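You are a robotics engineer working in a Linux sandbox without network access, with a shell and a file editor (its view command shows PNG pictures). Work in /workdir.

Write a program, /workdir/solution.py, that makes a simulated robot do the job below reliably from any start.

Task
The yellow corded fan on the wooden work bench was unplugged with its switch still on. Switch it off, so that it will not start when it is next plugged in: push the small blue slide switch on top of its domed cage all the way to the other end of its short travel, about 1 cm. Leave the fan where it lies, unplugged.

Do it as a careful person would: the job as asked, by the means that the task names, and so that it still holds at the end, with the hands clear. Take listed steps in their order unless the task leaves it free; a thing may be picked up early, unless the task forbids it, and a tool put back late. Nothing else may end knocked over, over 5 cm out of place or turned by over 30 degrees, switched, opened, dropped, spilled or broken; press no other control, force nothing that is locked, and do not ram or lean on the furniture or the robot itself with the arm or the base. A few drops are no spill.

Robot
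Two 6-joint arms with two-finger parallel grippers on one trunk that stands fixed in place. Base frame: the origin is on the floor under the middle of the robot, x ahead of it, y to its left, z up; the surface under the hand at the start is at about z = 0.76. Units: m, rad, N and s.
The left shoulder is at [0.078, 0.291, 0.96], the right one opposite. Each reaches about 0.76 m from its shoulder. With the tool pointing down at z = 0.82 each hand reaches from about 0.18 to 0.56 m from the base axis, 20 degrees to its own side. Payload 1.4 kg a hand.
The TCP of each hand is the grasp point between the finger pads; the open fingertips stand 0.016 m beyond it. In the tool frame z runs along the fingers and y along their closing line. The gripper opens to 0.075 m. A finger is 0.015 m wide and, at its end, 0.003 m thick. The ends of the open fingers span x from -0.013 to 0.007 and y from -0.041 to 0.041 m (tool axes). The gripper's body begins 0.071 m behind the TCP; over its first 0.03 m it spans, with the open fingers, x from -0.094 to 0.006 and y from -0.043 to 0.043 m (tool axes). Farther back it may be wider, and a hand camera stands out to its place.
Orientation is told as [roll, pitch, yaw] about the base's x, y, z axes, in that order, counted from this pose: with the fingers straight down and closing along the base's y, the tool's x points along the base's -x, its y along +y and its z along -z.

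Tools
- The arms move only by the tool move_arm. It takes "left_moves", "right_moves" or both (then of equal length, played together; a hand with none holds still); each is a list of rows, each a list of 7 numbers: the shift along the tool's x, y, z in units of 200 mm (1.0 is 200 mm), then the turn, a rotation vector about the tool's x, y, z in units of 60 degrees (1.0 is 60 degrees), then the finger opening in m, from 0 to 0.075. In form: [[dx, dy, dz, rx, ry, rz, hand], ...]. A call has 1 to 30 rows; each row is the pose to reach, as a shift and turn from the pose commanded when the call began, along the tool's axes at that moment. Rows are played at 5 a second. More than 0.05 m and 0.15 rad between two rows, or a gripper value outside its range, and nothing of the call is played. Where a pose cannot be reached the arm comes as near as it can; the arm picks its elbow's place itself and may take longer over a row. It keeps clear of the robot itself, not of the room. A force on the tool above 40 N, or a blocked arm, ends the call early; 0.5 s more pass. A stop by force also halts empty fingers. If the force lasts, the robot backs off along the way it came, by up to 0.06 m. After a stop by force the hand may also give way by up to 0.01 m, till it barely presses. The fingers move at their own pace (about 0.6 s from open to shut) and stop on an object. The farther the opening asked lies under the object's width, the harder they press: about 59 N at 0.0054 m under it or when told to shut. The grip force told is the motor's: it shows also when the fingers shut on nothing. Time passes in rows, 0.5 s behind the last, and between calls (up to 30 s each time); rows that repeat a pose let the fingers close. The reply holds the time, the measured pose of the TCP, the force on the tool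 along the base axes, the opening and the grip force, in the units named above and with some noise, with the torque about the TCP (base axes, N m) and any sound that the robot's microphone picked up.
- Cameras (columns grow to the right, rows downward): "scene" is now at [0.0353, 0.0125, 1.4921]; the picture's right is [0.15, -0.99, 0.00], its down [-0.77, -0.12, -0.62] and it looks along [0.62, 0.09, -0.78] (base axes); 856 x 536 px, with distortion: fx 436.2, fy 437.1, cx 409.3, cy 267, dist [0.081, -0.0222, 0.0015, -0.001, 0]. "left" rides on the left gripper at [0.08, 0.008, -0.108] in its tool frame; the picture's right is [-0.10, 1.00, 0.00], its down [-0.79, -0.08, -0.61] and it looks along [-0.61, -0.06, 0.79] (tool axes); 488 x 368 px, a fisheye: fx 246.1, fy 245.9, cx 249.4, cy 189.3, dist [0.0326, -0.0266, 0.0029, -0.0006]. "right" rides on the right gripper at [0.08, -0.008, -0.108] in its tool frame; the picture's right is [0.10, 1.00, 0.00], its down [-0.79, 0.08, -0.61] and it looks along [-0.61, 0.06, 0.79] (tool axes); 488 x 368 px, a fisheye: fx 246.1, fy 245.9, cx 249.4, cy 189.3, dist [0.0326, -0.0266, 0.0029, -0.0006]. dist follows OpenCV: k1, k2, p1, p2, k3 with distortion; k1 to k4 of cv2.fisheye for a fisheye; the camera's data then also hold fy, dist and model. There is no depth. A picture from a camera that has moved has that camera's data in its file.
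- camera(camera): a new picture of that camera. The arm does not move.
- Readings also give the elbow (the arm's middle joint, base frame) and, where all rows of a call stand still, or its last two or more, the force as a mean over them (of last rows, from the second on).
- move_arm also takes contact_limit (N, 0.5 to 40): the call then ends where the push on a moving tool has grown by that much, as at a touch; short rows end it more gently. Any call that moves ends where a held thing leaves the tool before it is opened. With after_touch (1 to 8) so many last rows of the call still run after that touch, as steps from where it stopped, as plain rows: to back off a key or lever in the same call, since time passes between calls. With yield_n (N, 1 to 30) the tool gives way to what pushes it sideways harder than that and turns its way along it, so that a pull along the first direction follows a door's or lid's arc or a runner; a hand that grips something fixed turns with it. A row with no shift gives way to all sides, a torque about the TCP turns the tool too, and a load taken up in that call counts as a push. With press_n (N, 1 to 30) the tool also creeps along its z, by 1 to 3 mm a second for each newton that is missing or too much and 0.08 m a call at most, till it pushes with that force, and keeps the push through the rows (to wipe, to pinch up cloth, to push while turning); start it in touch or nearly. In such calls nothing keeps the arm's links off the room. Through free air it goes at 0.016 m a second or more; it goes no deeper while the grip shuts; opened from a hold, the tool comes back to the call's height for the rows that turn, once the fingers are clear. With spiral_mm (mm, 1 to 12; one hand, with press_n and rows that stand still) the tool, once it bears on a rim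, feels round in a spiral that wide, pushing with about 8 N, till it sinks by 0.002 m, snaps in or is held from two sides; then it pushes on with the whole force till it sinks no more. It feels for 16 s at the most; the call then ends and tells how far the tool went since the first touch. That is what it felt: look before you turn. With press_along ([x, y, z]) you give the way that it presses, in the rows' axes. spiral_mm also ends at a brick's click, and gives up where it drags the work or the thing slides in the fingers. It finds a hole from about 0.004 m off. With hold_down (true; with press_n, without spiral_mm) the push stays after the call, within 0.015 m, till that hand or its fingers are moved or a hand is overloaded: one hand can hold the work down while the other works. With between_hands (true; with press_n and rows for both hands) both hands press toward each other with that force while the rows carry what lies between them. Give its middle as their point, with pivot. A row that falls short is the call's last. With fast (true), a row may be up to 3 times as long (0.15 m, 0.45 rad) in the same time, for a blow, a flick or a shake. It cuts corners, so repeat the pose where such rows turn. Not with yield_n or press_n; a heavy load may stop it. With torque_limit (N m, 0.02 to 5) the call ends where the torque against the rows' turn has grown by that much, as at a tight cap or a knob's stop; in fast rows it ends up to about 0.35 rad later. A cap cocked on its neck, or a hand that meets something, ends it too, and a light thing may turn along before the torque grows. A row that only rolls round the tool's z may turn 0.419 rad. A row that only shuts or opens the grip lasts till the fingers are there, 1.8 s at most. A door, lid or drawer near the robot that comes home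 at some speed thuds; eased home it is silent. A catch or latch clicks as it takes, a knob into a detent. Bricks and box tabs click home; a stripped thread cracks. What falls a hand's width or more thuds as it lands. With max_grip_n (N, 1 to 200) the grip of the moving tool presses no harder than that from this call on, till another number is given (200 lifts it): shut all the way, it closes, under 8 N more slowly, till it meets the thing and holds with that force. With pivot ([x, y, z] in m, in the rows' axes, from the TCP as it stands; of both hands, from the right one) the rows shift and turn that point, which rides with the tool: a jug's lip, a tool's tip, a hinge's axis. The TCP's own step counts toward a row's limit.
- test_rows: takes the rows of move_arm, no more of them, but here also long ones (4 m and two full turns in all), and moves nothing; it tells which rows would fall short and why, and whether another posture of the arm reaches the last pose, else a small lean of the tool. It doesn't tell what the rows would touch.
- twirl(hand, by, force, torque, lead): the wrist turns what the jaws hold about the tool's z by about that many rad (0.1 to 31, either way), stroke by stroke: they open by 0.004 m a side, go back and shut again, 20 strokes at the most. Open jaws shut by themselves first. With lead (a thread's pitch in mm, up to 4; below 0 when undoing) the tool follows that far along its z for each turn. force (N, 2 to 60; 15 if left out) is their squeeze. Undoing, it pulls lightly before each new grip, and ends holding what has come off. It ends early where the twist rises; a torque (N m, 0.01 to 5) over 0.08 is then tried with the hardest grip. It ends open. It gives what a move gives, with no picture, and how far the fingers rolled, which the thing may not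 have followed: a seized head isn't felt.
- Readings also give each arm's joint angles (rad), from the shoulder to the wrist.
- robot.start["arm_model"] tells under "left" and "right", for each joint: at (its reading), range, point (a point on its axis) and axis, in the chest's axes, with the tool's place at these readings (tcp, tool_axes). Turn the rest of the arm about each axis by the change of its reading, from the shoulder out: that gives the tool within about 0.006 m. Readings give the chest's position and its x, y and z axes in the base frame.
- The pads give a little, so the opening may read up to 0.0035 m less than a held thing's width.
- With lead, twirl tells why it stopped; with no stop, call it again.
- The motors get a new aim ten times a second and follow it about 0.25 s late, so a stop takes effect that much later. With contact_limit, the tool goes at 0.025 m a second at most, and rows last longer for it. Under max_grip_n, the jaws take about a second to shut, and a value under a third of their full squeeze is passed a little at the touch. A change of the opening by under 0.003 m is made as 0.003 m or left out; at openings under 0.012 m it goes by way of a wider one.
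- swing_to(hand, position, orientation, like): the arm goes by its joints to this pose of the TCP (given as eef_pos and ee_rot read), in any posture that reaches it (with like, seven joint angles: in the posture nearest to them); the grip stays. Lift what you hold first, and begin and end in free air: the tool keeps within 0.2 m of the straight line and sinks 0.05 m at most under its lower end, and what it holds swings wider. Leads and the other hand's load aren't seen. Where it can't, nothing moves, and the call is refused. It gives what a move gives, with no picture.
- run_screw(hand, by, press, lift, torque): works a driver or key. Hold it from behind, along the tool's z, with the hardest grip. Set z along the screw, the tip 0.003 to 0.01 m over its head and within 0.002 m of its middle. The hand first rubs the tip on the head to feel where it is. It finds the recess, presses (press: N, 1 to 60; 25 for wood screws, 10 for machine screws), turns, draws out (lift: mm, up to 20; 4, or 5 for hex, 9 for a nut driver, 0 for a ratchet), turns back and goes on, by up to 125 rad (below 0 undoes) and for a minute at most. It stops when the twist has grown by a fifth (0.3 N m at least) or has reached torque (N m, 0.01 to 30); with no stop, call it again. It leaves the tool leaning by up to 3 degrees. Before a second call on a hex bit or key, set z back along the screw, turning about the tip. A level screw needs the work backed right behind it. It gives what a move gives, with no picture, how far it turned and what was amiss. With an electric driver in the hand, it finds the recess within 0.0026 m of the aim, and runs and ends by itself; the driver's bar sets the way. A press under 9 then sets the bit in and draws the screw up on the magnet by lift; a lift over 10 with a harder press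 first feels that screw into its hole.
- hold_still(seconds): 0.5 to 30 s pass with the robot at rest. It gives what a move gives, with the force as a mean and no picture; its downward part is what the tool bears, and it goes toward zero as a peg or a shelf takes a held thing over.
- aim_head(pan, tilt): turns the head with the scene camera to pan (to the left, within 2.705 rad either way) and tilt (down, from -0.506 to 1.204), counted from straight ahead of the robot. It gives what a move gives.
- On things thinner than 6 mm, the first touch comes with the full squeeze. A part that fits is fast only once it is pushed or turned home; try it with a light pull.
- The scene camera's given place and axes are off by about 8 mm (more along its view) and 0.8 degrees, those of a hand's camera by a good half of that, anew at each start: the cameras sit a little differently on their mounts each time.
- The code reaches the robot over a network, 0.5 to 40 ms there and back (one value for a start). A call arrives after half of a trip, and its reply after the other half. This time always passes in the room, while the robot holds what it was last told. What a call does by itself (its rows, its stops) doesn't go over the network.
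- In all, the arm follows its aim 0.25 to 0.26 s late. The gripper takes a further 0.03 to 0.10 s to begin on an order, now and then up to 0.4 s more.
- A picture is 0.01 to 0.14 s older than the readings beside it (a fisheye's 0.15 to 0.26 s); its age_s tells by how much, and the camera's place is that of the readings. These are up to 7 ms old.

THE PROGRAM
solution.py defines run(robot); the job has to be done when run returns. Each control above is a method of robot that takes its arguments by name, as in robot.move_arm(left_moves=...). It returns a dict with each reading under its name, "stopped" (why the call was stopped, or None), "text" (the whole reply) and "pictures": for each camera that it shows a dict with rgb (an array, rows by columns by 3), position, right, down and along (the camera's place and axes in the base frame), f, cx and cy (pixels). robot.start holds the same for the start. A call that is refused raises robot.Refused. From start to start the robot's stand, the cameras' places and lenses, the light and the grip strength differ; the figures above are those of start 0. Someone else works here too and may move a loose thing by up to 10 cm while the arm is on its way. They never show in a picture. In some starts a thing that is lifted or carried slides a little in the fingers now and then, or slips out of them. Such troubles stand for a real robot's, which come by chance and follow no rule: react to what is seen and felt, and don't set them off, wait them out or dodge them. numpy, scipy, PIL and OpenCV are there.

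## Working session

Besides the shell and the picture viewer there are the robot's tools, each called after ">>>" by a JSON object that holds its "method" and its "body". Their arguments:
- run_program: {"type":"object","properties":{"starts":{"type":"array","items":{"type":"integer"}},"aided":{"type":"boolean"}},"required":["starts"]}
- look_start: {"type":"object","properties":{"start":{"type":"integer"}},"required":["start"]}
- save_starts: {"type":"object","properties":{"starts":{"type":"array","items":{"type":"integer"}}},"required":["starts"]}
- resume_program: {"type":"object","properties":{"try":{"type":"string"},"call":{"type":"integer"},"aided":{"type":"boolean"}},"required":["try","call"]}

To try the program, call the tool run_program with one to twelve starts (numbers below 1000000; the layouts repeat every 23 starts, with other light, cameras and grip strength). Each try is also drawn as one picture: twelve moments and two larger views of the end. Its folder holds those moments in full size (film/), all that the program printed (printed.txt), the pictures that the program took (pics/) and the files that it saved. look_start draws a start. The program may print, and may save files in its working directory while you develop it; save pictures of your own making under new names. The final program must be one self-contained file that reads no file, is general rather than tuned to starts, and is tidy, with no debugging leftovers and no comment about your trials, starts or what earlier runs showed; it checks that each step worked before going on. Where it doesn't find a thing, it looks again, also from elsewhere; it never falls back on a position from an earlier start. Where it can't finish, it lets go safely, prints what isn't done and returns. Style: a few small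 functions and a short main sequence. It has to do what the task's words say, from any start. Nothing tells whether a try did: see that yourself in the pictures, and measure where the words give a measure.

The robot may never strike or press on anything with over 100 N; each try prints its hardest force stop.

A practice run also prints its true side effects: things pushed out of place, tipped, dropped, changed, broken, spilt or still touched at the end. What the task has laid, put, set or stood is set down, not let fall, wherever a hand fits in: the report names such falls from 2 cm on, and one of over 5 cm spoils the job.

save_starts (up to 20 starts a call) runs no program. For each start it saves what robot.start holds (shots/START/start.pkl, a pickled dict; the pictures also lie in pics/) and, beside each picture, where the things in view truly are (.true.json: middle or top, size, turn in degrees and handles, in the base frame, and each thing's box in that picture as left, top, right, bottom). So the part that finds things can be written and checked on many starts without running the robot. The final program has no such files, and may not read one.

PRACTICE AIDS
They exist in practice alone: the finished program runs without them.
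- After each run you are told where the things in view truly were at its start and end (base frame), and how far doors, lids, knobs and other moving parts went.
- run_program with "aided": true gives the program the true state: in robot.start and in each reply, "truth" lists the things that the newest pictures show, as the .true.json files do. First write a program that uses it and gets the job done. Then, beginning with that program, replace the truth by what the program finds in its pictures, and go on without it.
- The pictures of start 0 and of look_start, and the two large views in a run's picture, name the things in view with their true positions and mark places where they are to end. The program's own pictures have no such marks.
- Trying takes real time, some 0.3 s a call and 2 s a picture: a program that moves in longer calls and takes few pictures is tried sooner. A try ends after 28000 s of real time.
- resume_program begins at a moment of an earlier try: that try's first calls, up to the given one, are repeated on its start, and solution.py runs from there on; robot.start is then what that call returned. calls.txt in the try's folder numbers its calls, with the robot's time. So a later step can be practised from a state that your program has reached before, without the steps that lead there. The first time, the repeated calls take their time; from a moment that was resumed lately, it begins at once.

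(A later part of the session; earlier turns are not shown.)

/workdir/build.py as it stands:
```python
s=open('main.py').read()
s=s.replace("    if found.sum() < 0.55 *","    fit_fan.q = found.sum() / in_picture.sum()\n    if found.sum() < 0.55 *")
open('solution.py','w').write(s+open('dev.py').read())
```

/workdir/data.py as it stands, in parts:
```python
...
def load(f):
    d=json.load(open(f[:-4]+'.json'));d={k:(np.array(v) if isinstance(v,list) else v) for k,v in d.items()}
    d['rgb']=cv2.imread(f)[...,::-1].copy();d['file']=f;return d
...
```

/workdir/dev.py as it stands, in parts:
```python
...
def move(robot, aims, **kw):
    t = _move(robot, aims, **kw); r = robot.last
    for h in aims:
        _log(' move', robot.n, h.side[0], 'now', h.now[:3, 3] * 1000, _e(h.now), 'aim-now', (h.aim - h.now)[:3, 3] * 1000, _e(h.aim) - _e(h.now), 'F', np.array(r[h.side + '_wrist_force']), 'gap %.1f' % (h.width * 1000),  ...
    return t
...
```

>>> {"method": "run_program", "body": {"starts": [5000,5001,5002,5003,5004,5005,5006,5007,5008,5009,5010,5011]}}

```text
start 5000: the program ran to its end; ended at 70 s after 68 calls; force stops 0; side effects: none; picture: runs/027_start5000/film.png
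truly, at the start (base frame, m): desk fan switch middle [0.635, 0.107, 0.905], slid to 0.012 (shut 0.0, open 0.012); tester screwdriver middle [0.547, 0.276, 0.768], turned -3.0 degrees; desk fan motor cage middle [0.632, 0.083, 0.843], turned 7.0 degrees; paint brush middle [0.536, 0.384, 0.768], turned 12.0 degrees; desk fan impeller middle [0.63, 0.093, 0.797], turned to -0.0 degrees (shut 0.0, open 360.0); spares drawer middle [0.435, -0.227, 0.644], slid to 0.0 (shut 0.0, open 0.32); desk fan middle [0.63, 0.093, 0.776], turned 7.0 degrees
truly, at the end (base frame, m): desk fan switch middle [0.62, 0.109, 0.905], slid to 0.0 (shut 0.0, open 0.012); tester screwdriver middle [0.547, 0.276, 0.768], turned -3.0 degrees; paint brush middle [0.536, 0.384, 0.768], turned 12.0 degrees; sponge middle [0.596, -0.475, 0.776]; spares drawer middle [0.435, -0.227, 0.644], slid to 0.0 (shut 0.0, open 0.32); desk fan motor cage middle [0.629, 0.087, 0.843], turned 7.0 degrees; desk fan cord middle [0.643, -0.186, 0.784]; dust cloth middle [0.51, 0.559, 0.761], its own corners [[0.39, 0.64, 0.761], [0.424, 0.447, 0.761], [0.62, 0.481, 0.761], [0.585, 0.674, 0.761]], 100% lying open; desk fan impeller middle [0.628, 0.096, 0.797], turned to 0.0 degrees (shut 0.0, open 360.0); desk fan plug middle [0.653, -0.188, 0.767], turned 107.0 degrees; desk fan screw 4 middle [0.561, 0.012, 0.792], turned 7.0 degrees
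truly, parts that move: desk fan switch slides from 0 (shut) to 12 (open) mm: 12 at the start, -0 to 12 on the way, 0 at the end; desk fan impeller turns from 0 (shut) to 360 (open) degrees: -0 at the start, -0 to -0 on the way, 0 at the end; spares drawer slides from 0 (shut) to 320 (open) mm: 0 at the start, 0 to 0 on the way, 0 at the end; spray bottle trigger turns from 0 (shut) to 20 (open) degrees: -0 at the start, -0 to -0 on the way, -0 at the end
The fan's switch is off.

start 5001: the program ran to its end; ended at 128 s after 118 calls; force stops 0; side effects: none; picture: runs/027_start5001/film.png
truly, at the start (base frame, m): desk fan switch middle [0.647, -0.117, 0.905], slid to 0.012 (shut 0.0, open 0.012); tester screwdriver middle [0.601, 0.067, 0.768], turned -17.0 degrees; desk fan motor cage middle [0.639, -0.139, 0.843], turned -7.0 degrees; desk fan impeller middle [0.64, -0.13, 0.797], turned to -0.0 degrees (shut 0.0, open 360.0); desk fan middle [0.64, -0.13, 0.776], turned -7.0 degrees; paint brush middle [0.615, 0.175, 0.768], turned -2.0 degrees; desk fan cord middle [0.588, -0.404, 0.784]
truly, at the end (base frame, m): desk fan switch middle [0.637, -0.116, 0.905], slid to 0.0 (shut 0.0, open 0.012); desk fan screw 4 middle [0.558, -0.198, 0.792], turned -6.0 degrees; desk fan cord middle [0.589, -0.404, 0.784]; desk fan motor cage middle [0.64, -0.139, 0.843], turned -6.0 degrees; desk fan plug middle [0.597, -0.408, 0.767], turned 93.0 degrees; dust cloth middle [0.629, 0.351, 0.761], its own corners [[0.532, 0.458, 0.761], [0.521, 0.262, 0.761], [0.718, 0.251, 0.761], [0.729, 0.446, 0.761]], 100% lying open; paint brush middle [0.615, 0.175, 0.768], turned -2.0 degrees; tool drawer middle [0.445, 0.19, 0.644], slid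 to 0.0 (shut 0.0, open 0.32); tester screwdriver middle [0.601, 0.067, 0.768], turned -17.0 degrees; desk fan impeller middle [0.641, -0.13, 0.797], turned to -0.0 degrees (shut 0.0, open 360.0); desk fan middle [0.641, -0.13, 0.776], turned -6.0 degrees
truly, parts that move: desk fan switch slides from 0 (shut) to 12 (open) mm: 12 at the start, -0 to 12 on the way, 0 at the end; desk fan impeller turns from 0 (shut) to 360 (open) degrees: -0 at the start, -0.1 to 0.7 on the way, -0 at the end; tool drawer slides from 0 (shut) to 320 (open) mm: 0 at the start, 0 to 0 on the way, 0 at the end; spray bottle trigger turns from 0 (shut) to 20 (open) degrees: -0 at the start, -0 to -0 on the way, -0 at the end
Letting go to look again: a move was stopped: stopped in row 2 (left hand): the held thing left the tool; the commanded pose is now the measured one.
The fan's switch is off.

start 5002: the program ran to its end; ended at 77 s after 74 calls; force stops 0; side effects: none; picture: runs/027_start5002/film.png
truly, at the start (base frame, m): desk fan switch middle [0.63, 0.028, 0.905], slid to 0.012 (shut 0.0, open 0.012); tester screwdriver middle [0.547, 0.199, 0.768], turned -5.0 degrees; desk fan motor cage middle [0.626, 0.004, 0.843], turned 5.0 degrees; desk fan impeller middle [0.625, 0.014, 0.797], turned to -0.0 degrees (shut 0.0, open 360.0); desk fan middle [0.625, 0.014, 0.776], turned 5.0 degrees; paint brush middle [0.539, 0.307, 0.768], turned 10.0 degrees
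truly, at the end (base frame, m): desk fan switch middle [0.615, 0.031, 0.905], slid to 0.0 (shut 0.0, open 0.012); tester screwdriver middle [0.547, 0.199, 0.768], turned -5.0 degrees; paint brush middle [0.539, 0.307, 0.768], turned 10.0 degrees; dust cloth middle [0.517, 0.483, 0.761], its own corners [[0.4, 0.568, 0.761], [0.429, 0.374, 0.761], [0.625, 0.402, 0.761], [0.596, 0.596, 0.761]], 100% lying open; desk fan cord middle [0.63, -0.264, 0.784]; desk fan screw 4 middle [0.555, -0.066, 0.792], turned 6.0 degrees; desk fan plug middle [0.64, -0.268, 0.767], turned 105.0 degrees; spray bottle trigger middle [0.736, 0.439, 0.985], turned to -0.0 degrees (shut 0.0, open 20.0); sponge middle [0.576, -0.553, 0.776]
truly, parts that move: desk fan switch slides from 0 (shut) to 12 (open) mm: 12 at the start, -0 to 12 on the way, 0 at the end; desk fan impeller turns from 0 (shut) to 360 (open) degrees: -0 at the start, -0.6 to 0.1 on the way, -0.6 at the end; spray bottle trigger turns from 0 (shut) to 20 (open) degrees: -0 at the start, -0 to -0 on the way, -0 at the end
The fan's switch is off.

start 5003: the program ran to its end; ended at 72 s after 72 calls; force stops 0; side effects: none; picture: runs/027_start5003/film.png
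truly, at the start (base frame, m): desk fan switch middle [0.653, 0.062, 0.905], slid to 0.012 (shut 0.0, open 0.012); tester screwdriver middle [0.58, 0.237, 0.768], turned -8.0 degrees; desk fan motor cage middle [0.648, 0.038, 0.843], turned 2.0 degrees; desk fan cord middle [0.637, -0.231, 0.784]; paint brush middle [0.578, 0.345, 0.768], turned 7.0 degrees; desk fan impeller middle [0.648, 0.048, 0.797], turned to -0.0 degrees (shut 0.0, open 360.0); tool drawer middle [0.408, 0.335, 0.644], slid to 0.0 (shut 0.0, open 0.32); desk fan plug middle [0.646, -0.234, 0.767], turned 102.0 degrees; desk fan middle [0.648, 0.048, 0.776], turned 2.0 degrees
truly, at the end (base frame, m): desk fan switch middle [0.642, 0.063, 0.905], slid to 0.0 (shut 0.0, open 0.012); tester screwdriver middle [0.58, 0.237, 0.768], turned -8.0 degrees; paint brush middle [0.578, 0.345, 0.768], turned 7.0 degrees; tool drawer middle [0.408, 0.335, 0.644], slid to 0.0 (shut 0.0, open 0.32); desk fan cord middle [0.637, -0.231, 0.784]; spares drawer middle [0.427, -0.255, 0.644], slid to 0.0 (shut 0.0, open 0.32); sponge middle [0.566, -0.515, 0.776]; dust cloth middle [0.567, 0.522, 0.761], its own corners [[0.454, 0.614, 0.761], [0.472, 0.418, 0.761], [0.67, 0.436, 0.761], [0.652, 0.631, 0.761]], 100% lying open; desk fan plug middle [0.646, -0.234, 0.767], turned 102.0 degrees; desk fan screw 4 middle [0.574, -0.028, 0.792], turned 1.0 degrees
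truly, parts that move: desk fan switch slides from 0 (shut) to 12 (open) mm: 12 at the start, -0 to 12 on the way, 0 at the end; desk fan impeller turns from 0 (shut) to 360 (open) degrees: -0 at the start, -0 to 0.1 on the way, 0 at the end; tool drawer slides from 0 (shut) to 320 (open) mm: 0 at the start, 0 to 0 on the way, 0 at the end; spares drawer slides from 0 (shut) to 320 (open) mm: 0 at the start, 0 to 0 on the way, 0 at the end; spray bottle trigger turns from 0 (shut) to 20 (open) degrees: -0 at the start, -0 to -0 on the way, -0 at the end
The fan's switch is off.

start 5004: the program ran to its end; ended at 76 s after 75 calls; force stops 0; side effects: none; picture: runs/027_start5004/film.png
truly, at the start (base frame, m): desk fan switch middle [0.653, -0.031, 0.905], slid to 0.012 (shut 0.0, open 0.012); tester screwdriver middle [0.582, 0.145, 0.768], turned -9.0 degrees; paint brush middle [0.581, 0.254, 0.768], turned 6.0 degrees; desk fan motor cage middle [0.647, -0.054, 0.843], turned 1.0 degrees
truly, at the end (base frame, m): desk fan switch middle [0.641, -0.031, 0.905], slid to 0.0 (shut 0.0, open 0.012); paint brush middle [0.581, 0.254, 0.768], turned 6.0 degrees; tester screwdriver middle [0.582, 0.145, 0.768], turned -9.0 degrees; desk fan screw 4 middle [0.573, -0.122, 0.792], turned 1.0 degrees; dust cloth middle [0.572, 0.431, 0.761], its own corners [[0.46, 0.523, 0.761], [0.476, 0.328, 0.761], [0.674, 0.343, 0.761], [0.658, 0.538, 0.761]], 100% lying open; desk fan cord middle [0.633, -0.324, 0.784]; tool drawer middle [0.411, 0.245, 0.644], slid to 0.0 (shut 0.0, open 0.32); spares drawer middle [0.422, -0.345, 0.644], slid to 0.0 (shut 0.0, open 0.32); desk fan plug middle [0.642, -0.327, 0.767], turned 101.0 degrees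; desk fan motor cage middle [0.647, -0.054, 0.843], turned 1.0 degrees
truly, parts that move: desk fan switch slides from 0 (shut) to 12 (open) mm: 12 at the start, -0 to 12 on the way, 0 at the end; tool drawer slides from 0 (shut) to 320 (open) mm: 0 at the start, 0 to 0 on the way, 0 at the end; spares drawer slides from 0 (shut) to 320 (open) mm: 0 at the start, 0 to 0 on the way, 0 at the end; desk fan impeller turns from 0 (shut) to 360 (open) degrees: -0 at the start, -0 to -0 on the way, -0 at the end; spray bottle trigger turns from 0 (shut) to 20 (open) degrees: -0 at the start, -0 to -0 on the way, -0 at the end
The fan's switch is off.

start 5005: the program ran to its end; ended at 70 s after 69 calls; force stops 0; side effects: none; picture: runs/027_start5005/film.png
truly, at the start (base frame, m): desk fan switch middle [0.619, 0.0, 0.905], slid to 0.012 (shut 0.0, open 0.012); tester screwdriver middle [0.556, 0.179, 0.768], turned -12.0 degrees; desk fan motor cage middle [0.612, -0.023, 0.843], turned -2.0 degrees; paint brush middle [0.561, 0.288, 0.768], turned 3.0 degrees; desk fan cord middle [0.585, -0.291, 0.784]; desk fan impeller middle [0.612, -0.014, 0.797], turned to -0.0 degrees (shut 0.0, open 360.0); desk fan middle [0.612, -0.014, 0.776], turned -2.0 degrees; desk fan plug middle [0.594, -0.295, 0.767], turned 98.0 degrees
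truly, at the end (base frame, m): desk fan switch middle [0.605, 0.004, 0.905], slid to 0.0 (shut 0.0, open 0.012); tester screwdriver middle [0.556, 0.179, 0.768], turned -12.0 degrees; paint brush middle [0.561, 0.288, 0.768], turned 3.0 degrees; desk fan cord middle [0.585, -0.291, 0.784]; desk fan screw 4 middle [0.533, -0.085, 0.792], turned -1.0 degrees; desk fan plug middle [0.594, -0.295, 0.767], turned 98.0 degrees; dust cloth middle [0.559, 0.465, 0.761], its own corners [[0.452, 0.563, 0.761], [0.459, 0.367, 0.761], [0.657, 0.372, 0.761], [0.65, 0.568, 0.761]], 100% lying open; sponge middle [0.497, -0.571, 0.776]; desk fan motor cage middle [0.611, -0.02, 0.843], turned -1.0 degrees
truly, parts that move: desk fan switch slides from 0 (shut) to 12 (open) mm: 12 at the start, -0 to 12 on the way, 0 at the end; desk fan impeller turns from 0 (shut) to 360 (open) degrees: -0 at the start, -0.1 to -0 on the way, -0.1 at the end; spray bottle trigger turns from 0 (shut) to 20 (open) degrees: -0 at the start, -0 to -0 on the way, -0 at the end
The fan's switch is off.

start 5006: the program ran to its end; ended at 78 s after 76 calls; force stops 0; side effects: none; picture: runs/027_start5006/film.png
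truly, at the start (base frame, m): desk fan switch middle [0.622, -0.023, 0.905], slid to 0.012 (shut 0.0, open 0.012); desk fan motor cage middle [0.617, -0.047, 0.843], turned 3.0 degrees; tester screwdriver middle [0.547, 0.151, 0.768], turned -7.0 degrees; desk fan impeller middle [0.617, -0.037, 0.797], turned to -0.0 degrees (shut 0.0, open 360.0); desk fan middle [0.617, -0.037, 0.776], turned 3.0 degrees; paint brush middle [0.544, 0.26, 0.768], turned 8.0 degrees; desk fan cord middle [0.61, -0.316, 0.784]; desk fan plug middle [0.619, -0.319, 0.767], turned 103.0 degrees
truly, at the end (base frame, m): desk fan switch middle [0.606, -0.018, 0.905], slid to 0.0 (shut 0.0, open 0.012); paint brush middle [0.544, 0.26, 0.768], turned 8.0 degrees; tester screwdriver middle [0.547, 0.151, 0.768], turned -7.0 degrees; dust cloth middle [0.53, 0.437, 0.761], its own corners [[0.416, 0.526, 0.761], [0.437, 0.331, 0.761], [0.634, 0.351, 0.761], [0.613, 0.546, 0.761]], 100% lying open; desk fan screw 4 middle [0.542, -0.112, 0.792], turned 4.0 degrees; desk fan cord middle [0.609, -0.315, 0.784]; desk fan plug middle [0.619, -0.319, 0.767], turned 103.0 degrees; desk fan motor cage middle [0.614, -0.04, 0.843], turned 4.0 degrees; spray bottle trigger middle [0.746, 0.383, 0.985], turned to -0.0 degrees (shut 0.0, open 20.0)
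truly, parts that move: desk fan switch slides from 0 (shut) to 12 (open) mm: 12 at the start, -0 to 12 on the way, 0 at the end; desk fan impeller turns from 0 (shut) to 360 (open) degrees: -0 at the start, -0.5 to -0 on the way, -0.5 at the end; spray bottle trigger turns from 0 (shut) to 20 (open) degrees: -0 at the start, -0 to -0 on the way, -0 at the end
The fan's switch is off.

start 5007: the program ran to its end; ended at 74 s after 73 calls; force stops 0; side effects: none; picture: runs/027_start5007/film.png
truly, at the start (base frame, m): desk fan switch middle [0.633, 0.067, 0.905], slid to 0.012 (shut 0.0, open 0.012); tester screwdriver middle [0.546, 0.235, 0.768], turned -4.0 degrees; desk fan motor cage middle [0.63, 0.043, 0.843], turned 6.0 degrees; paint brush middle [0.536, 0.343, 0.768], turned 11.0 degrees; desk fan impeller middle [0.629, 0.052, 0.797], turned to -0.0 degrees (shut 0.0, open 360.0); desk fan middle [0.629, 0.052, 0.776], turned 6.0 degrees
truly, at the end (base frame, m): desk fan switch middle [0.617, 0.068, 0.905], slid to -0.0 (shut 0.0, open 0.012); tester screwdriver middle [0.546, 0.235, 0.768], turned -4.0 degrees; paint brush middle [0.536, 0.343, 0.768], turned 11.0 degrees; dust cloth middle [0.51, 0.519, 0.761], its own corners [[0.391, 0.601, 0.761], [0.424, 0.408, 0.761], [0.62, 0.441, 0.761], [0.586, 0.634, 0.761]], 100% lying open; spares drawer middle [0.432, -0.267, 0.644], slid to 0.0 (shut 0.0, open 0.32); desk fan cord middle [0.639, -0.226, 0.784]; sponge middle [0.591, -0.516, 0.776]; desk fan plug middle [0.649, -0.229, 0.767], turned 106.0 degrees; desk fan screw 4 middle [0.56, -0.03, 0.792], turned 7.0 degrees; desk fan motor cage middle [0.626, 0.046, 0.843], turned 7.0 degrees; spray bottle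 trigger middle [0.729, 0.48, 0.985], turned to -0.0 degrees (shut 0.0, open 20.0)
truly, parts that move: desk fan switch slides from 0 (shut) to 12 (open) mm: 12 at the start, -0 to 12 on the way, -0 at the end; desk fan impeller turns from 0 (shut) to 360 (open) degrees: -0 at the start, -0.4 to -0 on the way, -0.4 at the end; spares drawer slides from 0 (shut) to 320 (open) mm: 0 at the start, 0 to 0 on the way, 0 at the end; spray bottle trigger turns from 0 (shut) to 20 (open) degrees: -0 at the start, -0 to -0 on the way, -0 at the end
The fan's switch is off.

start 5008: the program ran to its end; ended at 76 s after 76 calls; force stops 0; side effects: none; picture: runs/027_start5008/film.png
truly, at the start (base frame, m): desk fan switch middle [0.661, -0.021, 0.905], slid to 0.012 (shut 0.0, open 0.012); tester screwdriver middle [0.589, 0.155, 0.768], turned -9.0 degrees; desk fan motor cage middle [0.655, -0.044, 0.843], turned 1.0 degrees; tool drawer middle [0.418, 0.255, 0.644], slid to 0.0 (shut 0.0, open 0.32); paint brush middle [0.588, 0.264, 0.768], turned 6.0 degrees
truly, at the end (base frame, m): desk fan switch middle [0.649, -0.02, 0.905], slid to 0.0 (shut 0.0, open 0.012); paint brush middle [0.588, 0.264, 0.768], turned 6.0 degrees; tester screwdriver middle [0.589, 0.155, 0.768], turned -9.0 degrees; dust cloth middle [0.578, 0.441, 0.761], its own corners [[0.466, 0.533, 0.761], [0.483, 0.338, 0.761], [0.68, 0.353, 0.761], [0.664, 0.548, 0.761]], 100% lying open; desk fan screw 4 middle [0.58, -0.111, 0.792], turned 1.0 degrees; tool drawer middle [0.418, 0.255, 0.644], slid to 0.0 (shut 0.0, open 0.32); desk fan cord middle [0.642, -0.313, 0.784]; spares drawer middle [0.431, -0.335, 0.644], slid to 0.0 (shut 0.0, open 0.32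); desk fan plug middle [0.651, -0.316, 0.767], turned 101.0 degrees
truly, parts that move: desk fan switch slides from 0 (shut) to 12 (open) mm: 12 at the start, -0 to 12 on the way, 0 at the end; tool drawer slides from 0 (shut) to 320 (open) mm: 0 at the start, 0 to 0 on the way, 0 at the end; spares drawer slides from 0 (shut) to 320 (open) mm: 0 at the start, 0 to 0 on the way, 0 at the end; desk fan impeller turns from 0 (shut) to 360 (open) degrees: -0 at the start, -0 to -0 on the way, 0 at the end; spray bottle trigger turns from 0 (shut) to 20 (open) degrees: -0 at the start, -0 to -0 on the way, -0 at the end
The fan's switch is off.

start 5009: the program ran to its end; ended at 72 s after 73 calls; force stops 0; side effects: none; picture: runs/027_start5009/film.png
truly, at the start (base frame, m): desk fan switch middle [0.636, -0.056, 0.905], slid to 0.012 (shut 0.0, open 0.012); tester screwdriver middle [0.577, 0.125, 0.768], turned -13.0 degrees; desk fan motor cage middle [0.629, -0.079, 0.843], turned -3.0 degrees; desk fan impeller middle [0.629, -0.069, 0.797], turned to -0.0 degrees (shut 0.0, open 360.0); desk fan cord middle [0.597, -0.346, 0.784]; desk fan middle [0.629, -0.069, 0.776], turned -3.0 degrees; paint brush middle [0.583, 0.233, 0.768], turned 2.0 degrees; desk fan plug middle [0.606, -0.35, 0.767], turned 97.0 degrees
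truly, at the end (base frame, m): desk fan switch middle [0.621, -0.048, 0.905], slid to 0.0 (shut 0.0, open 0.012); desk fan screw 4 middle [0.548, -0.136, 0.792], turned -2.0 degrees; desk fan cord middle [0.596, -0.345, 0.784]; paint brush middle [0.583, 0.233, 0.768], turned 2.0 degrees; tester screwdriver middle [0.577, 0.125, 0.768], turned -13.0 degrees; dust cloth middle [0.585, 0.41, 0.761], its own corners [[0.48, 0.51, 0.761], [0.483, 0.314, 0.761], [0.681, 0.316, 0.761], [0.678, 0.512, 0.761]], 100% lying open; desk fan plug middle [0.606, -0.35, 0.767], turned 97.0 degrees; desk fan motor cage middle [0.626, -0.072, 0.843], turned -2.0 degrees
truly, parts that move: desk fan switch slides from 0 (shut) to 12 (open) mm: 12 at the start, -0 to 12 on the way, 0 at the end; desk fan impeller turns from 0 (shut) to 360 (open) degrees: -0 at the start, -0.2 to -0 on the way, -0.2 at the end; spray bottle trigger turns from 0 (shut) to 20 (open) degrees: -0 at the start, -0 to -0 on the way, -0 at the end
The fan's switch is off.

start 5010: the program ran to its end; ended at 76 s after 78 calls; force stops 0; side effects: none; picture: runs/027_start5010/film.png
truly, at the start (base frame, m): desk fan switch middle [0.651, 0.064, 0.905], slid to 0.012 (shut 0.0, open 0.012); tester screwdriver middle [0.567, 0.234, 0.768], turned -4.0 degrees; paint brush middle [0.557, 0.342, 0.768], turned 11.0 degrees; desk fan motor cage middle [0.647, 0.04, 0.843], turned 6.0 degrees; desk fan impeller middle [0.646, 0.05, 0.797], turned to -0.0 degrees (shut 0.0, open 360.0)
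truly, at the end (base frame, m): desk fan switch middle [0.641, 0.063, 0.905], slid to 0.0 (shut 0.0, open 0.012); tester screwdriver middle [0.567, 0.234, 0.768], turned -4.0 degrees; paint brush middle [0.557, 0.342, 0.768], turned 11.0 degrees; dust cloth middle [0.534, 0.518, 0.761], its own corners [[0.416, 0.602, 0.761], [0.447, 0.408, 0.761], [0.643, 0.438, 0.761], [0.612, 0.632, 0.761]], 100% lying open; spares drawer middle [0.446, -0.267, 0.644], slid to 0.0 (shut 0.0, open 0.32); desk fan cord middle [0.654, -0.229, 0.784]; desk fan screw 4 middle [0.578, -0.032, 0.792], turned 4.0 degrees; sponge middle [0.602, -0.518, 0.776]; desk fan plug middle [0.664, -0.231, 0.767], turned 106.0 degrees
truly, parts that move: desk fan switch slides from 0 (shut) to 12 (open) mm: 12 at the start, -0 to 12 on the way, 0 at the end; desk fan impeller turns from 0 (shut) to 360 (open) degrees: -0 at the start, -0.2 to 0.1 on the way, 0.1 at the end; spares drawer slides from 0 (shut) to 320 (open) mm: 0 at the start, 0 to 0 on the way, 0 at the end; spray bottle trigger turns from 0 (shut) to 20 (open) degrees: -0 at the start, -0 to -0 on the way, -0 at the end
The fan's switch is off.

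start 5011: the program ran to its end; ended at 75 s after 77 calls; force stops 0; side effects: none; picture: runs/027_start5011/film.png
truly, at the start (base frame, m): desk fan switch middle [0.619, -0.023, 0.905], slid to 0.012 (shut 0.0, open 0.012); tester screwdriver middle [0.551, 0.154, 0.768], turned -10.0 degrees; desk fan motor cage middle [0.613, -0.046, 0.843], turned 0.0 degrees; desk fan impeller middle [0.613, -0.037, 0.797], turned to -0.0 degrees (shut 0.0, open 360.0); desk fan cord middle [0.594, -0.315, 0.784]; desk fan middle [0.613, -0.037, 0.776], turned 0.0 degrees; paint brush middle [0.552, 0.263, 0.768], turned 5.0 degrees; desk fan plug middle [0.603, -0.318, 0.767], turned 100.0 degrees
truly, at the end (base frame, m): desk fan switch middle [0.606, -0.02, 0.905], slid to 0.0 (shut 0.0, open 0.012); paint brush middle [0.552, 0.263, 0.768], turned 5.0 degrees; tester screwdriver middle [0.551, 0.154, 0.768], turned -10.0 degrees; desk fan cord middle [0.594, -0.315, 0.784]; desk fan screw 4 middle [0.536, -0.11, 0.792], turned 0.0 degrees; dust cloth middle [0.546, 0.44, 0.761], its own corners [[0.436, 0.535, 0.761], [0.448, 0.339, 0.761], [0.646, 0.35, 0.761], [0.634, 0.546, 0.761]], 100% lying open; desk fan plug middle [0.603, -0.318, 0.767], turned 100.0 degrees; desk fan motor cage middle [0.612, -0.043, 0.843], turned 0.0 degrees; sponge middle [0.514, -0.597, 0.776]; spray bottle trigger middle [0.76, 0.378, 0.985], turned to -0.0 degrees (shut 0.0, open 20.0)
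truly, parts that move: desk fan switch slides from 0 (shut) to 12 (open) mm: 12 at the start, -0 to 12 on the way, 0 at the end; desk fan impeller turns from 0 (shut) to 360 (open) degrees: -0 at the start, -0.1 to -0 on the way, -0.1 at the end; spray bottle trigger turns from 0 (shut) to 20 (open) degrees: -0 at the start, -0 to -0 on the way, -0 at the end
The fan's switch is off.
```

View /workdir/runs/027_start5001/film.png

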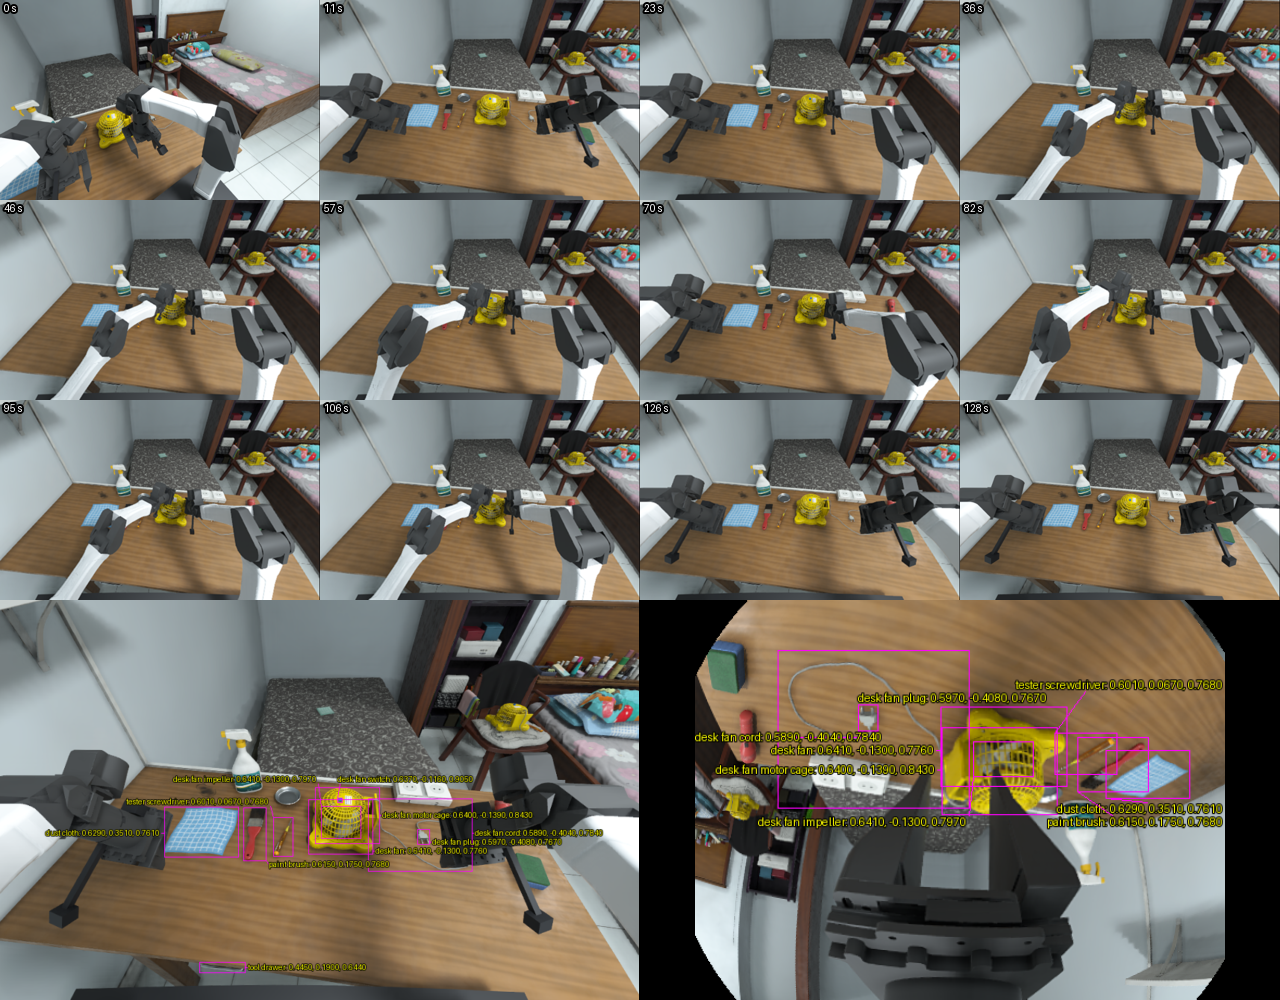

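```bash
cd /workdir && ls runs/027_start5001 runs/027_start5001/film; ls runs/027_start5001/pics | grep png | tr '\n' ' '; echo; cut -c1-150 runs/027_start5001/calls.txt | sed -n 40,75p
```

```text
runs/027_start5001:
calls.txt
film
film.png
pics
printed.txt
solution.py

runs/027_start5001/film:
00_0s.png
01_11s.png
02_23s.png
03_36s.png
04_46s.png
05_57s.png
06_70s.png
07_82s.png
08_95s.png
09_106s.png
10_126s.png
11_128s.png
000_left.png 000_right.png 000_scene.png 002_left.png 005_left.png 007_right.png 011_right.png 016_scene.png 019_right.png 023_right.png 026_right.png 030_right.png 035_left.png 040_left.png 044_left.png 047_left.png 051_left.png 054_left.png 071_scene.png 074_right.png 078_right.png 081_right.png 085_right.png 090_left.png 096_left.png 100_left.png 103_left.png 107_left.png 139_scene.png 
40 39.3 s hold_still
41 39.3 s camera
42 41.0 s move_arm
43 42.0 s hold_still
44 42.0 s camera
45 43.3 s move_arm
46 44.3 s hold_still
47 44.4 s camera
48 46.4 s move_arm
49 47.2 s move_arm
50 48.7 s move_arm
51 49.6 s move_arm
52 51.5 s move_arm
53 53.7 s move_arm
54 54.6 s move_arm
55 56.6 s move_arm
56 58.7 s move_arm
57 61.8 s move_arm
58 62.9 s aim_head
59 63.9 s hold_still
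60 63.9 s camera
61 66.5 s move_arm
62 67.5 s hold_still
63 67.5 s camera
64 70.0 s move_arm
65 71.0 s hold_still
66 71.1 s camera
67 73.5 s move_arm
68 74.6 s hold_still
69 74.6 s camera
70 76.1 s move_arm
71 77.1 s hold_still
72 77.1 s camera
73 79.2 s move_arm
74 82.3 s move_arm
75 83.4 s hold_still
```

```bash
cd /workdir && cp main.py final_v1.py && python3 build.py && python3 - <<'E'
import cv2,numpy as np
ims=[cv2.resize(cv2.imread(f'runs/027_start5001/pics/{n}_left.png')[110:270,160:340],None,fx=3.5,fy=3.5,interpolation=cv2.INTER_CUBIC) for n in ('054','107')]
cv2.imwrite('ov.png',np.hstack(ims))
E
```

```text
(no output)
```

View /workdir/ov.png

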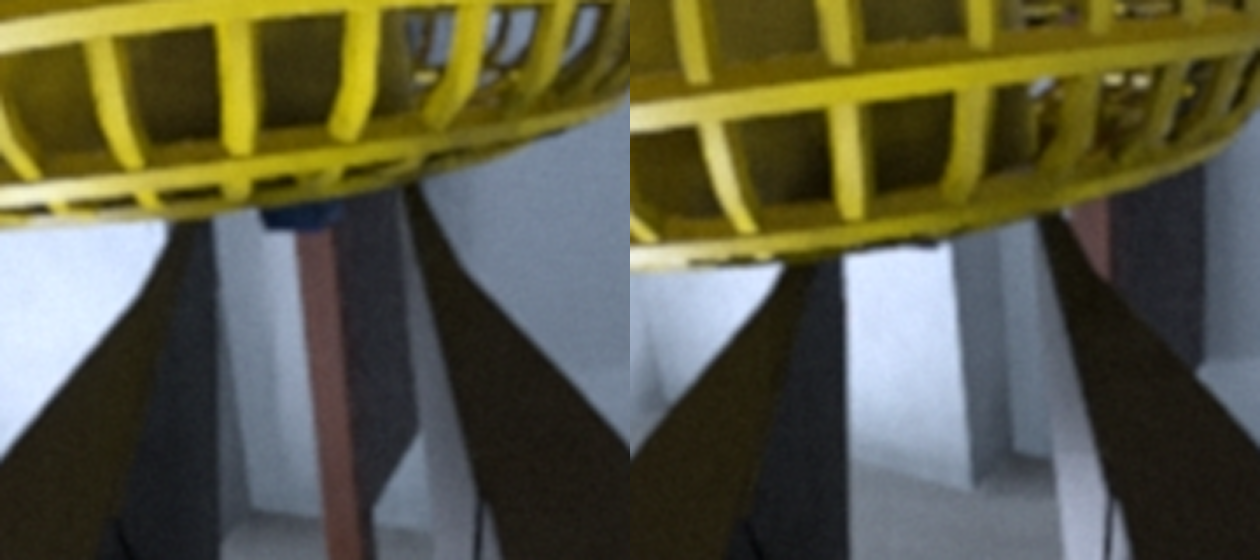

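>>> {"method": "run_program", "body": {"starts": [5001], "aided": true}}

```text
start 5001: the program ran to its end; ended at 83 s after 85 calls; force stops 0; side effects: none; picture: runs/028_start5001/film.png
truly, at the start (base frame, m): desk fan switch middle [0.647, -0.117, 0.905], slid to 0.012 (shut 0.0, open 0.012); tester screwdriver middle [0.601, 0.067, 0.768], turned -17.0 degrees; desk fan motor cage middle [0.639, -0.139, 0.843], turned -7.0 degrees; desk fan impeller middle [0.64, -0.13, 0.797], turned to -0.0 degrees (shut 0.0, open 360.0); desk fan middle [0.64, -0.13, 0.776], turned -7.0 degrees; paint brush middle [0.615, 0.175, 0.768], turned -2.0 degrees; desk fan cord middle [0.588, -0.404, 0.784]
truly, at the end (base frame, m): desk fan switch middle [0.634, -0.114, 0.905], slid to 0.0 (shut 0.0, open 0.012); desk fan screw 4 middle [0.555, -0.196, 0.792], turned -6.0 degrees; desk fan cord middle [0.588, -0.404, 0.784]; desk fan motor cage middle [0.638, -0.138, 0.843], turned -6.0 degrees; desk fan plug middle [0.597, -0.408, 0.767], turned 93.0 degrees; dust cloth middle [0.629, 0.351, 0.761], its own corners [[0.532, 0.458, 0.761], [0.521, 0.262, 0.761], [0.718, 0.251, 0.761], [0.729, 0.446, 0.761]], 100% lying open; paint brush middle [0.615, 0.175, 0.768], turned -2.0 degrees; tool drawer middle [0.445, 0.19, 0.644], slid to 0.0 (shut 0.0, open 0.32); tester screwdriver middle [0.601, 0.067, 0.768], turned -17.0 degrees; desk fan impeller middle [0.639, -0.129, 0.797], turned to -0.1 degrees (shut 0.0, open 360.0); desk fan middle [0.639, -0.129, 0.776], turned -6.0 degrees
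truly, parts that move: desk fan switch slides from 0 (shut) to 12 (open) mm: 12 at the start, -0 to 12 on the way, 0 at the end; desk fan impeller turns from 0 (shut) to 360 (open) degrees: -0 at the start, -0.2 to -0 on the way, -0.1 at the end; tool drawer slides from 0 (shut) to 320 (open) mm: 0 at the start, 0 to 0 on the way, 0 at the end; spray bottle trigger turns from 0 (shut) to 20 (open) degrees: -0 at the start, -0 to -0 on the way, -0 at the end
The fan's switch is off.
```

```bash
cd /workdir && sed -n '/TEXT.*test_rows/,$p' runs/028_start5001/log.txt | cut -c1-260 | grep -v ' r now' | head -60
```

```text
   TEXT 31 test_rows ['left hand would fall short: row 1, 2 (row 1: the arm is stretched; short by 0.039 m and 0.07 rad; another posture of the arm reaches the last pose)'] None
   TEXT 32 test_rows ['every row is in reach'] None
LEAN [0, -1.2, -0.35]
 move 33 l now [ 632.1 -121.7  961.2] [ -5.1 -71.9 -22.1] aim-now [ 2.6 -1.8 -3. ] [ 0.6 -0.3 -0.8] F [-6.2  5.5 -0.8] gap 34.0 q3 0.96
LOOK 35 l tip [ -5.1  10.7 180.7] [  0.7 -67.3 -20.3] q 0.80 shift [-0.   8.4 -2.7] (0.012, ([0.638, -0.14, 0.843], -6.0, 0))
 move 36 l now [ 649.1 -124.9  940.3] [ -6.4 -73.9 -21.2] aim-now [ 1.4  0.1 -7.3] [ 0.7  0.3 -0.9] F [-2.9  2.5  1.4] gap 34.0 q3 0.92
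LOOK 38 l tip [ 12.6  10.1 159.7] [ -1.4 -69.5 -19. ] q 0.83 shift [-1.7  1.1 -1.2] (0.012, ([0.638, -0.14, 0.843], -6.0, 0))
 move 39 l now [ 646.6 -122.5  926.9] [ -4.5 -72.8 -23. ] aim-now [1.  0.7 0.4] [ 0.6 -0.  -0.6] F [ 2.3 -2.2  1.1] gap 34.0 q3 0.95
LOOK 41 l tip [  9.3  12.6 146.1] [ -0.1 -68.3 -20.1] q 0.87 shift [-0.4  0.3  0.6] (0.012, ([0.638, -0.14, 0.843], -6.0, 0))
 move 42 l now [ 646.2 -122.2  926.8] [ -4.4 -72.6 -23.1] aim-now [0.5 1.3 8.9] [ 0.5 -0.7 -0.3] F [ 2.1 -1.6 -0.9] gap 34.0 q3 0.95
LOOK 44 l tip [  8.9  12.8 145.2] [ -0.1 -68.  -20.2] q 0.86 shift [-0.   0.1  0.6] (0.012, ([0.638, -0.14, 0.843], -6.0, 0))
 move 45 l now [ 646.2 -121.5  935. ] [ -4.7 -73.2 -22.6] aim-now [0.  1.3 9.9] [ 0.7 -0.8 -0.4] F [ 5.4 -3.7 -1. ] gap 34.0 q3 0.95
LOOK 47 l tip [  9.3  13.7 153.2] [ -0.1 -68.5 -20. ] q 0.82 shift [ 0.1 -0.6  0.4] (0.012, ([0.638, -0.14, 0.843], -6.0, 0))
 move 48 l now [ 646.6 -121.5  929.9] [ -4.4 -73.6 -22.7] aim-now [-0.   0.   4.4] [ 0.4 -0.6 -0.3] F [ 4.8 -3.5  0.5] gap 34.0 q3 0.98
LOOK 50 l tip [ 10.4  14.5 148.6] [  0.2 -69.  -20.1] q 0.88 shift [-1.1 -0.3 -0.5] (0.012, ([0.638, -0.14, 0.843], -6.0, 0))
 move 51 l now [ 646.  -122.6  927.3] [ -4.7 -73.9 -22.5] aim-now [-0.6 -0.6  0.9] [ 0.5 -0.1 -0.5] F [ 2.5 -1.4  0.3] gap 34.0 q3 0.99
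LOOK 53 l tip [ 10.3  14.4 146.1] [  0.  -69.3 -20. ] q 0.87 shift [-0.7 -0.8 -0.1] (0.012, ([0.638, -0.14, 0.843], -6.0, 0))
 move 54 l now [ 644.5 -122.4  925.1] [ -4.3 -73.4 -22.9] aim-now [-0.3 -2.1 -0.5] [ 0.3 -0.1 -0.4] F [-2.3  3.2  0. ] gap 34.0 q3 0.99
LOOK 56 l tip [  9.1  15.1 144.3] [  0.3 -68.9 -20.1] q 0.88 shift [-0.5 -0.6 -0.3] (0.012, ([0.638, -0.14, 0.843], -6.0, 0))
 move 57 l now [ 644.9 -124.3  928.5] [ -4.6 -73.9 -22.7] aim-now [-1.  -2.4 -5.6] [ 0.3  0.5 -0.6] F [-5.6  5.6  0.2] gap 34.0 q3 0.98
LOOK 59 l tip [ 10.2  13.9 148. ] [  0.2 -69.4 -20.1] q 0.87 shift [-0.3 -0.7 -0.4] (0.012, ([0.638, -0.14, 0.843], -6.0, 0))
 move 60 l now [ 644.8 -125.3  926.2] [ -4.7 -73.5 -22.8] aim-now [-1.9 -2.4 -8.8] [ 0.3  0.8 -0.6] F [-4.2  3.2  0.5] gap 34.0 q3 0.97
LOOK 62 l tip [ 10.2  13.1 145.9] [  0.  -69.1 -20. ] q 0.86 shift [-0.1 -0.2 -0.2] (0.012, ([0.638, -0.14, 0.843], -6.0, 0))
 move 63 l now [ 644.6 -125.7  924.4] [ -4.8 -73.5 -22.8] aim-now [ -2.7  -2.1 -10.5] [ 0.5  1.1 -0.7] F [ 0.2 -0.2  2.2] gap 34.0 q3 0.98
LOOK 65 l tip [  9.9  12.9 143.9] [  0.1 -69.1 -20.2] q 0.87 shift [ 0.  -0.1  0.2] (0.012, ([0.638, -0.14, 0.843], -6.0, 0))
 move 66 l now [ 644.2 -125.6  923.7] [ -5.1 -73.3 -22.4] aim-now [-2.3 -2.3 -9.8] [ 0.8  0.9 -1.1] F [-3.3  2.8  0.1] gap 14.3 q3 0.98
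 move 67 l now [ 644.1 -126.2  924.2] [ -5.9 -73.9 -20.8] aim-now [ -5.1  -1.3 -10.5] [ 1.6  1.5 -2.7] F [ 6.1 -5.2  2.1] gap 13.9 q3 0.99
 move 68 l now [ 643.9 -125.8  924.2] [ -6.7 -74.2 -20.2] aim-now [ -7.8  -0.7 -11.1] [ 3.   2.4 -4.7] F [ 1.1 -1.8 -0.9] gap 13.9 q3 1.00
 move 69 l now [ 643.9 -125.9  924.5] [ -6.5 -74.3 -20.4] aim-now [-10.8   0.  -12. ] [ 4.   3.5 -6.3] F [ 6.7 -6.8  0.3] gap 13.9 q3 1.00
 move 70 l now [ 645.  -123.7  924.1] [ -6.5 -74.1 -20.3] aim-now [-14.7  -1.5 -12.6] [ 4.9  4.3 -7.9] F [-0.2 -0.5 -0.3] gap 13.9 q3 1.00
 move 71 l now [ 642.7 -126.6  925. ] [ -6.2 -74.1 -20.9] aim-now [-15.6  -0.2 -14.1] [ 5.4  5.2 -8.7] F [ 3.8 -3.3 -0.5] gap 13.9 q3 1.00
 move 72 l now [ 641.8 -125.6  924.6] [ -6.  -73.6 -21.6] aim-now [-17.5   0.3 -15.2] [ 5.7  5.6 -9. ] F [10.3 -8.1 -0.1] gap 14.3 q3 1.00
 move 73 l now [ 640.  -124.5  924.7] [ -5.1 -73.1 -22.6] aim-now [-18.5  -0.1 -16.6] [ 5.3  5.4 -8.4] F [10.1 -8.8 -0.6] gap 14.3 q3 1.01
   TEXT 74 move_arm ['heard: click'] None
 move 74 l now [ 631.  -123.7  923.8] [ -3.5 -71.9 -24.6] aim-now [-12.5  -1.  -17.1] [ 3.8  4.1 -6.2] F [ 6.1 -4.9  1. ] gap 14.3 q3 1.05
 move 75 l now [ 630.3 -123.8  924.1] [ -5.9 -73.6 -22. ] aim-now [-14.7  -0.8 -18.5] [ 5.3  4.3 -7.3] F [10.6 -7.6  0.1] gap 14.3 q3 1.10
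 move 76 l now [ 631.9 -121.6  924.3] [ -6.4 -73.9 -21. ] aim-now [-1.6 -2.2 -0.2] [ 0.5  0.3 -1. ] F [-1.1 -0.6 -0.4] gap 14.3 q3 1.11
 move 77 l now [ 631.2 -122.1  924.1] [ -6.5 -73.8 -21.1] aim-now [-0.9 -1.7  0. ] [ 0.6  0.2 -0.9] F [-1.5  0.6 -1.2] gap 34.3 q3 1.11
 move 78 l now [571.  -75.7 965. ] [ -5.  -72.6 -22.7] aim-now [ 0.1 -1.5  8.8] [-0.9 -1.   0.7] F [ 1.3 -1.  -0.5] gap 34.3 q3 1.56
 move 82 l now [ 327.3  301.4 1025.2] [ -0.2 -28.  -11.3] aim-now [ 2.7 -1.4  4.8] [ 0.2 -0.6 -0.2] F [-0.7 -1.3 -3.1] gap 34.3 q3 1.84
SURVEY [ 625.2 -121.7  753.8] yaw -6.8 q 1.00 travel 0.04 (0.0, ([0.638, -0.138, 0.843], -6.0, 0))
```

```bash
cd /workdir && cat > t14.py <<'E'
import glob,re,numpy as np
np.set_printoptions(precision=1,suppress=True,linewidth=200)
out=[]
for f in sorted(glob.glob('runs/0[12]*/log.txt')):
    prev={}
    for l in open(f):
        m=re.match(r' move (\d+) (\w) now \[(.*?)\].*aim-now \[(.*?)\].*gap ([\d.-]+)',l)
        if not m: continue
        h=m[2];p=np.array(m[3].split(),float);g=float(m[5]);a=np.array(m[4].split(),float)
        if h in prev and prev[h][1]>30 and g<20: out.append((f[5:18],h,p-prev[h][0],a,g))
        prev[h]=(p,g)
for h in 'lr':
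    D=np.array([o[2] for o in out if o[1]==h]);print(h,len(D),'sd',D.std(0),'min',D.min(0),'max',D.max(0))
    for o in out:
        if o[1]==h and np.abs(o[2]).max()>2.5: print('  ',o)
E
python3 t14.py
```

```text
l 61 sd [0.5 0.9 0.4] min [-1.6 -2.3 -1.7] max [1.  1.9 1.4]
r 61 sd [0.3 0.5 0.5] min [-0.6 -0.9 -2. ] max [1.1 1.1 1.2]
```

```bash
cd /workdir && python3 - <<'E'
import pickle,numpy as np
st=pickle.load(open('shots/1005/start.pkl','rb'))
m=st['arm_model']['left']
print(m if not isinstance(m,dict) else '\n'.join(f'{k}: {v}' for k,v in m.items()))
E
sed -i "s/'q3 %.2f' % r\[h.side + '_joint angles'\]\[3\])/'q3 %.2f' % r[h.side + '_joint angles'][3], 'Q', np.degrees(r[h.side + '_joint angles']), 't', r['t'])/" dev.py && python3 build.py; for d in runs/027*; do echo -n "$d: "; python3 - $d <<'E'
import sys
L=[l.split() for l in open(sys.argv[1]+'/calls.txt') if l[0].isdigit()]
runs=[];cur=[]
for a,b in zip(L,L[1:]):
    if b[3]=='move_arm': cur.append(round(float(b[1])-float(a[1]),1))
    else:
        if len(cur)>6: runs.append(cur)
        cur=[]
print(runs)
E
done
```

```text
at: [0.46914, 0.15743, 0.0, 1.51285, 1.46904, 1.5776, 0.47072]
range: [[-2.58309, 3.01942], [-1.53589, 2.05949], [0.0, 0.0], [0.03491, 3.05433], [-1.53589, 1.53589], [0.03491, 3.10669], [-2.05949, 2.05949]]
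point: [[0.06, 0.3, -0.0409], [0.0778, 0.2909, 0.0], [0.0778, 0.2909, 0.0], [0.1148, 0.2722, 0.2607], [0.3375, 0.1593, 0.2961], [0.3729, 0.1414, 0.2222], [0.3379, 0.1594, 0.1868]]
axis: [[0.0, 0.0, -1.0], [0.4521, 0.892, 0.0], [0.0, 0.0, 0.0], [0.4521, 0.892, 0.0], [0.4521, 0.892, 0.0], [0.892, -0.4521, 0.0022], [-0.005, -0.0051, 1.0]]
slides: [False, False, False, False, False, False, False]
tcp: [0.2945, 0.16, 0.0555]
tool_axes: [[-1.0, -0.0016, -0.005], [-0.0017, 1.0, 0.005], [0.005, 0.0051, -1.0]]
runs/027_start5000: [[2.1, 0.9, 0.8, 0.7, 0.7, 0.8, 0.7, 0.8, 0.9, 1.0, 0.9, 0.9, 1.8, 1.9, 2.0, 0.9, 2.0, 2.1, 2.5]]
runs/027_start5001: [[2.0, 0.8, 1.5, 0.9, 1.9, 2.2, 0.9, 2.0, 2.1, 3.1], [2.0, 0.9, 0.8, 0.7, 0.9, 1.0, 0.9, 1.0, 0.9, 0.9, 1.0, 0.9, 1.0, 0.9, 0.9, 1.0, 0.9, 2.4, 1.9, 2.1, 1.0, 1.9, 2.1, 3.0]]
runs/027_start5002: [[2.1, 0.9, 0.7, 1.0, 0.9, 1.0, 0.9, 1.0, 0.7, 0.9, 1.0, 1.1, 1.1, 1.0, 0.9, 2.0, 1.9, 2.2, 0.9, 1.9, 2.2, 2.5]]
runs/027_start5003: [[2.0, 0.9, 0.9, 1.0, 0.7, 0.7, 0.7, 0.9, 0.9, 1.0, 1.5, 1.9, 1.9, 0.9, 1.9, 2.2, 2.5]]
runs/027_start5004: [[2.1, 0.7, 0.8, 0.7, 0.7, 1.0, 0.7, 1.0, 0.9, 1.2, 1.3, 2.0, 2.1, 0.9, 2.0, 2.1, 3.0]]
runs/027_start5005: [[2.1, 0.9, 0.8, 0.8, 0.7, 0.8, 1.2, 0.9, 0.9, 1.0, 1.3, 2.0, 2.1, 0.9, 1.9, 2.2, 2.5]]
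runs/027_start5006: [[2.1, 0.9, 0.7, 0.8, 0.7, 0.8, 0.7, 0.7, 1.0, 0.9, 0.9, 1.0, 0.9, 1.0, 1.7, 2.0, 2.1, 0.9, 2.0, 2.1, 2.7]]
runs/027_start5007: [[2.0, 0.7, 0.8, 0.7, 0.9, 0.7, 1.0, 0.9, 0.9, 1.0, 0.9, 0.9, 1.0, 0.9, 1.7, 2.1, 2.2, 0.9, 1.9, 2.2, 2.3]]
runs/027_start5008: [[2.0, 0.9, 0.8, 0.7, 0.7, 0.9, 0.9, 1.0, 1.1, 1.9, 1.9, 1.0, 1.9, 2.1, 2.7]]
runs/027_start5009: [[2.1, 0.7, 0.7, 0.7, 0.7, 0.9, 0.8, 0.7, 0.9, 0.9, 0.9, 1.6, 1.9, 2.1, 1.0, 1.9, 2.1, 2.7]]
runs/027_start5010: [[2.0, 0.9, 0.8, 0.7, 0.7, 0.7, 0.8, 0.9, 0.9, 0.9, 1.6, 1.9, 1.9, 0.9, 2.0, 2.1, 2.5]]
runs/027_start5011: [[2.1, 0.7, 0.7, 0.7, 0.7, 0.7, 0.7, 1.1, 0.9, 0.9, 0.9, 0.9, 1.7, 1.9, 1.9, 0.9, 2.0, 2.1, 2.7]]
```

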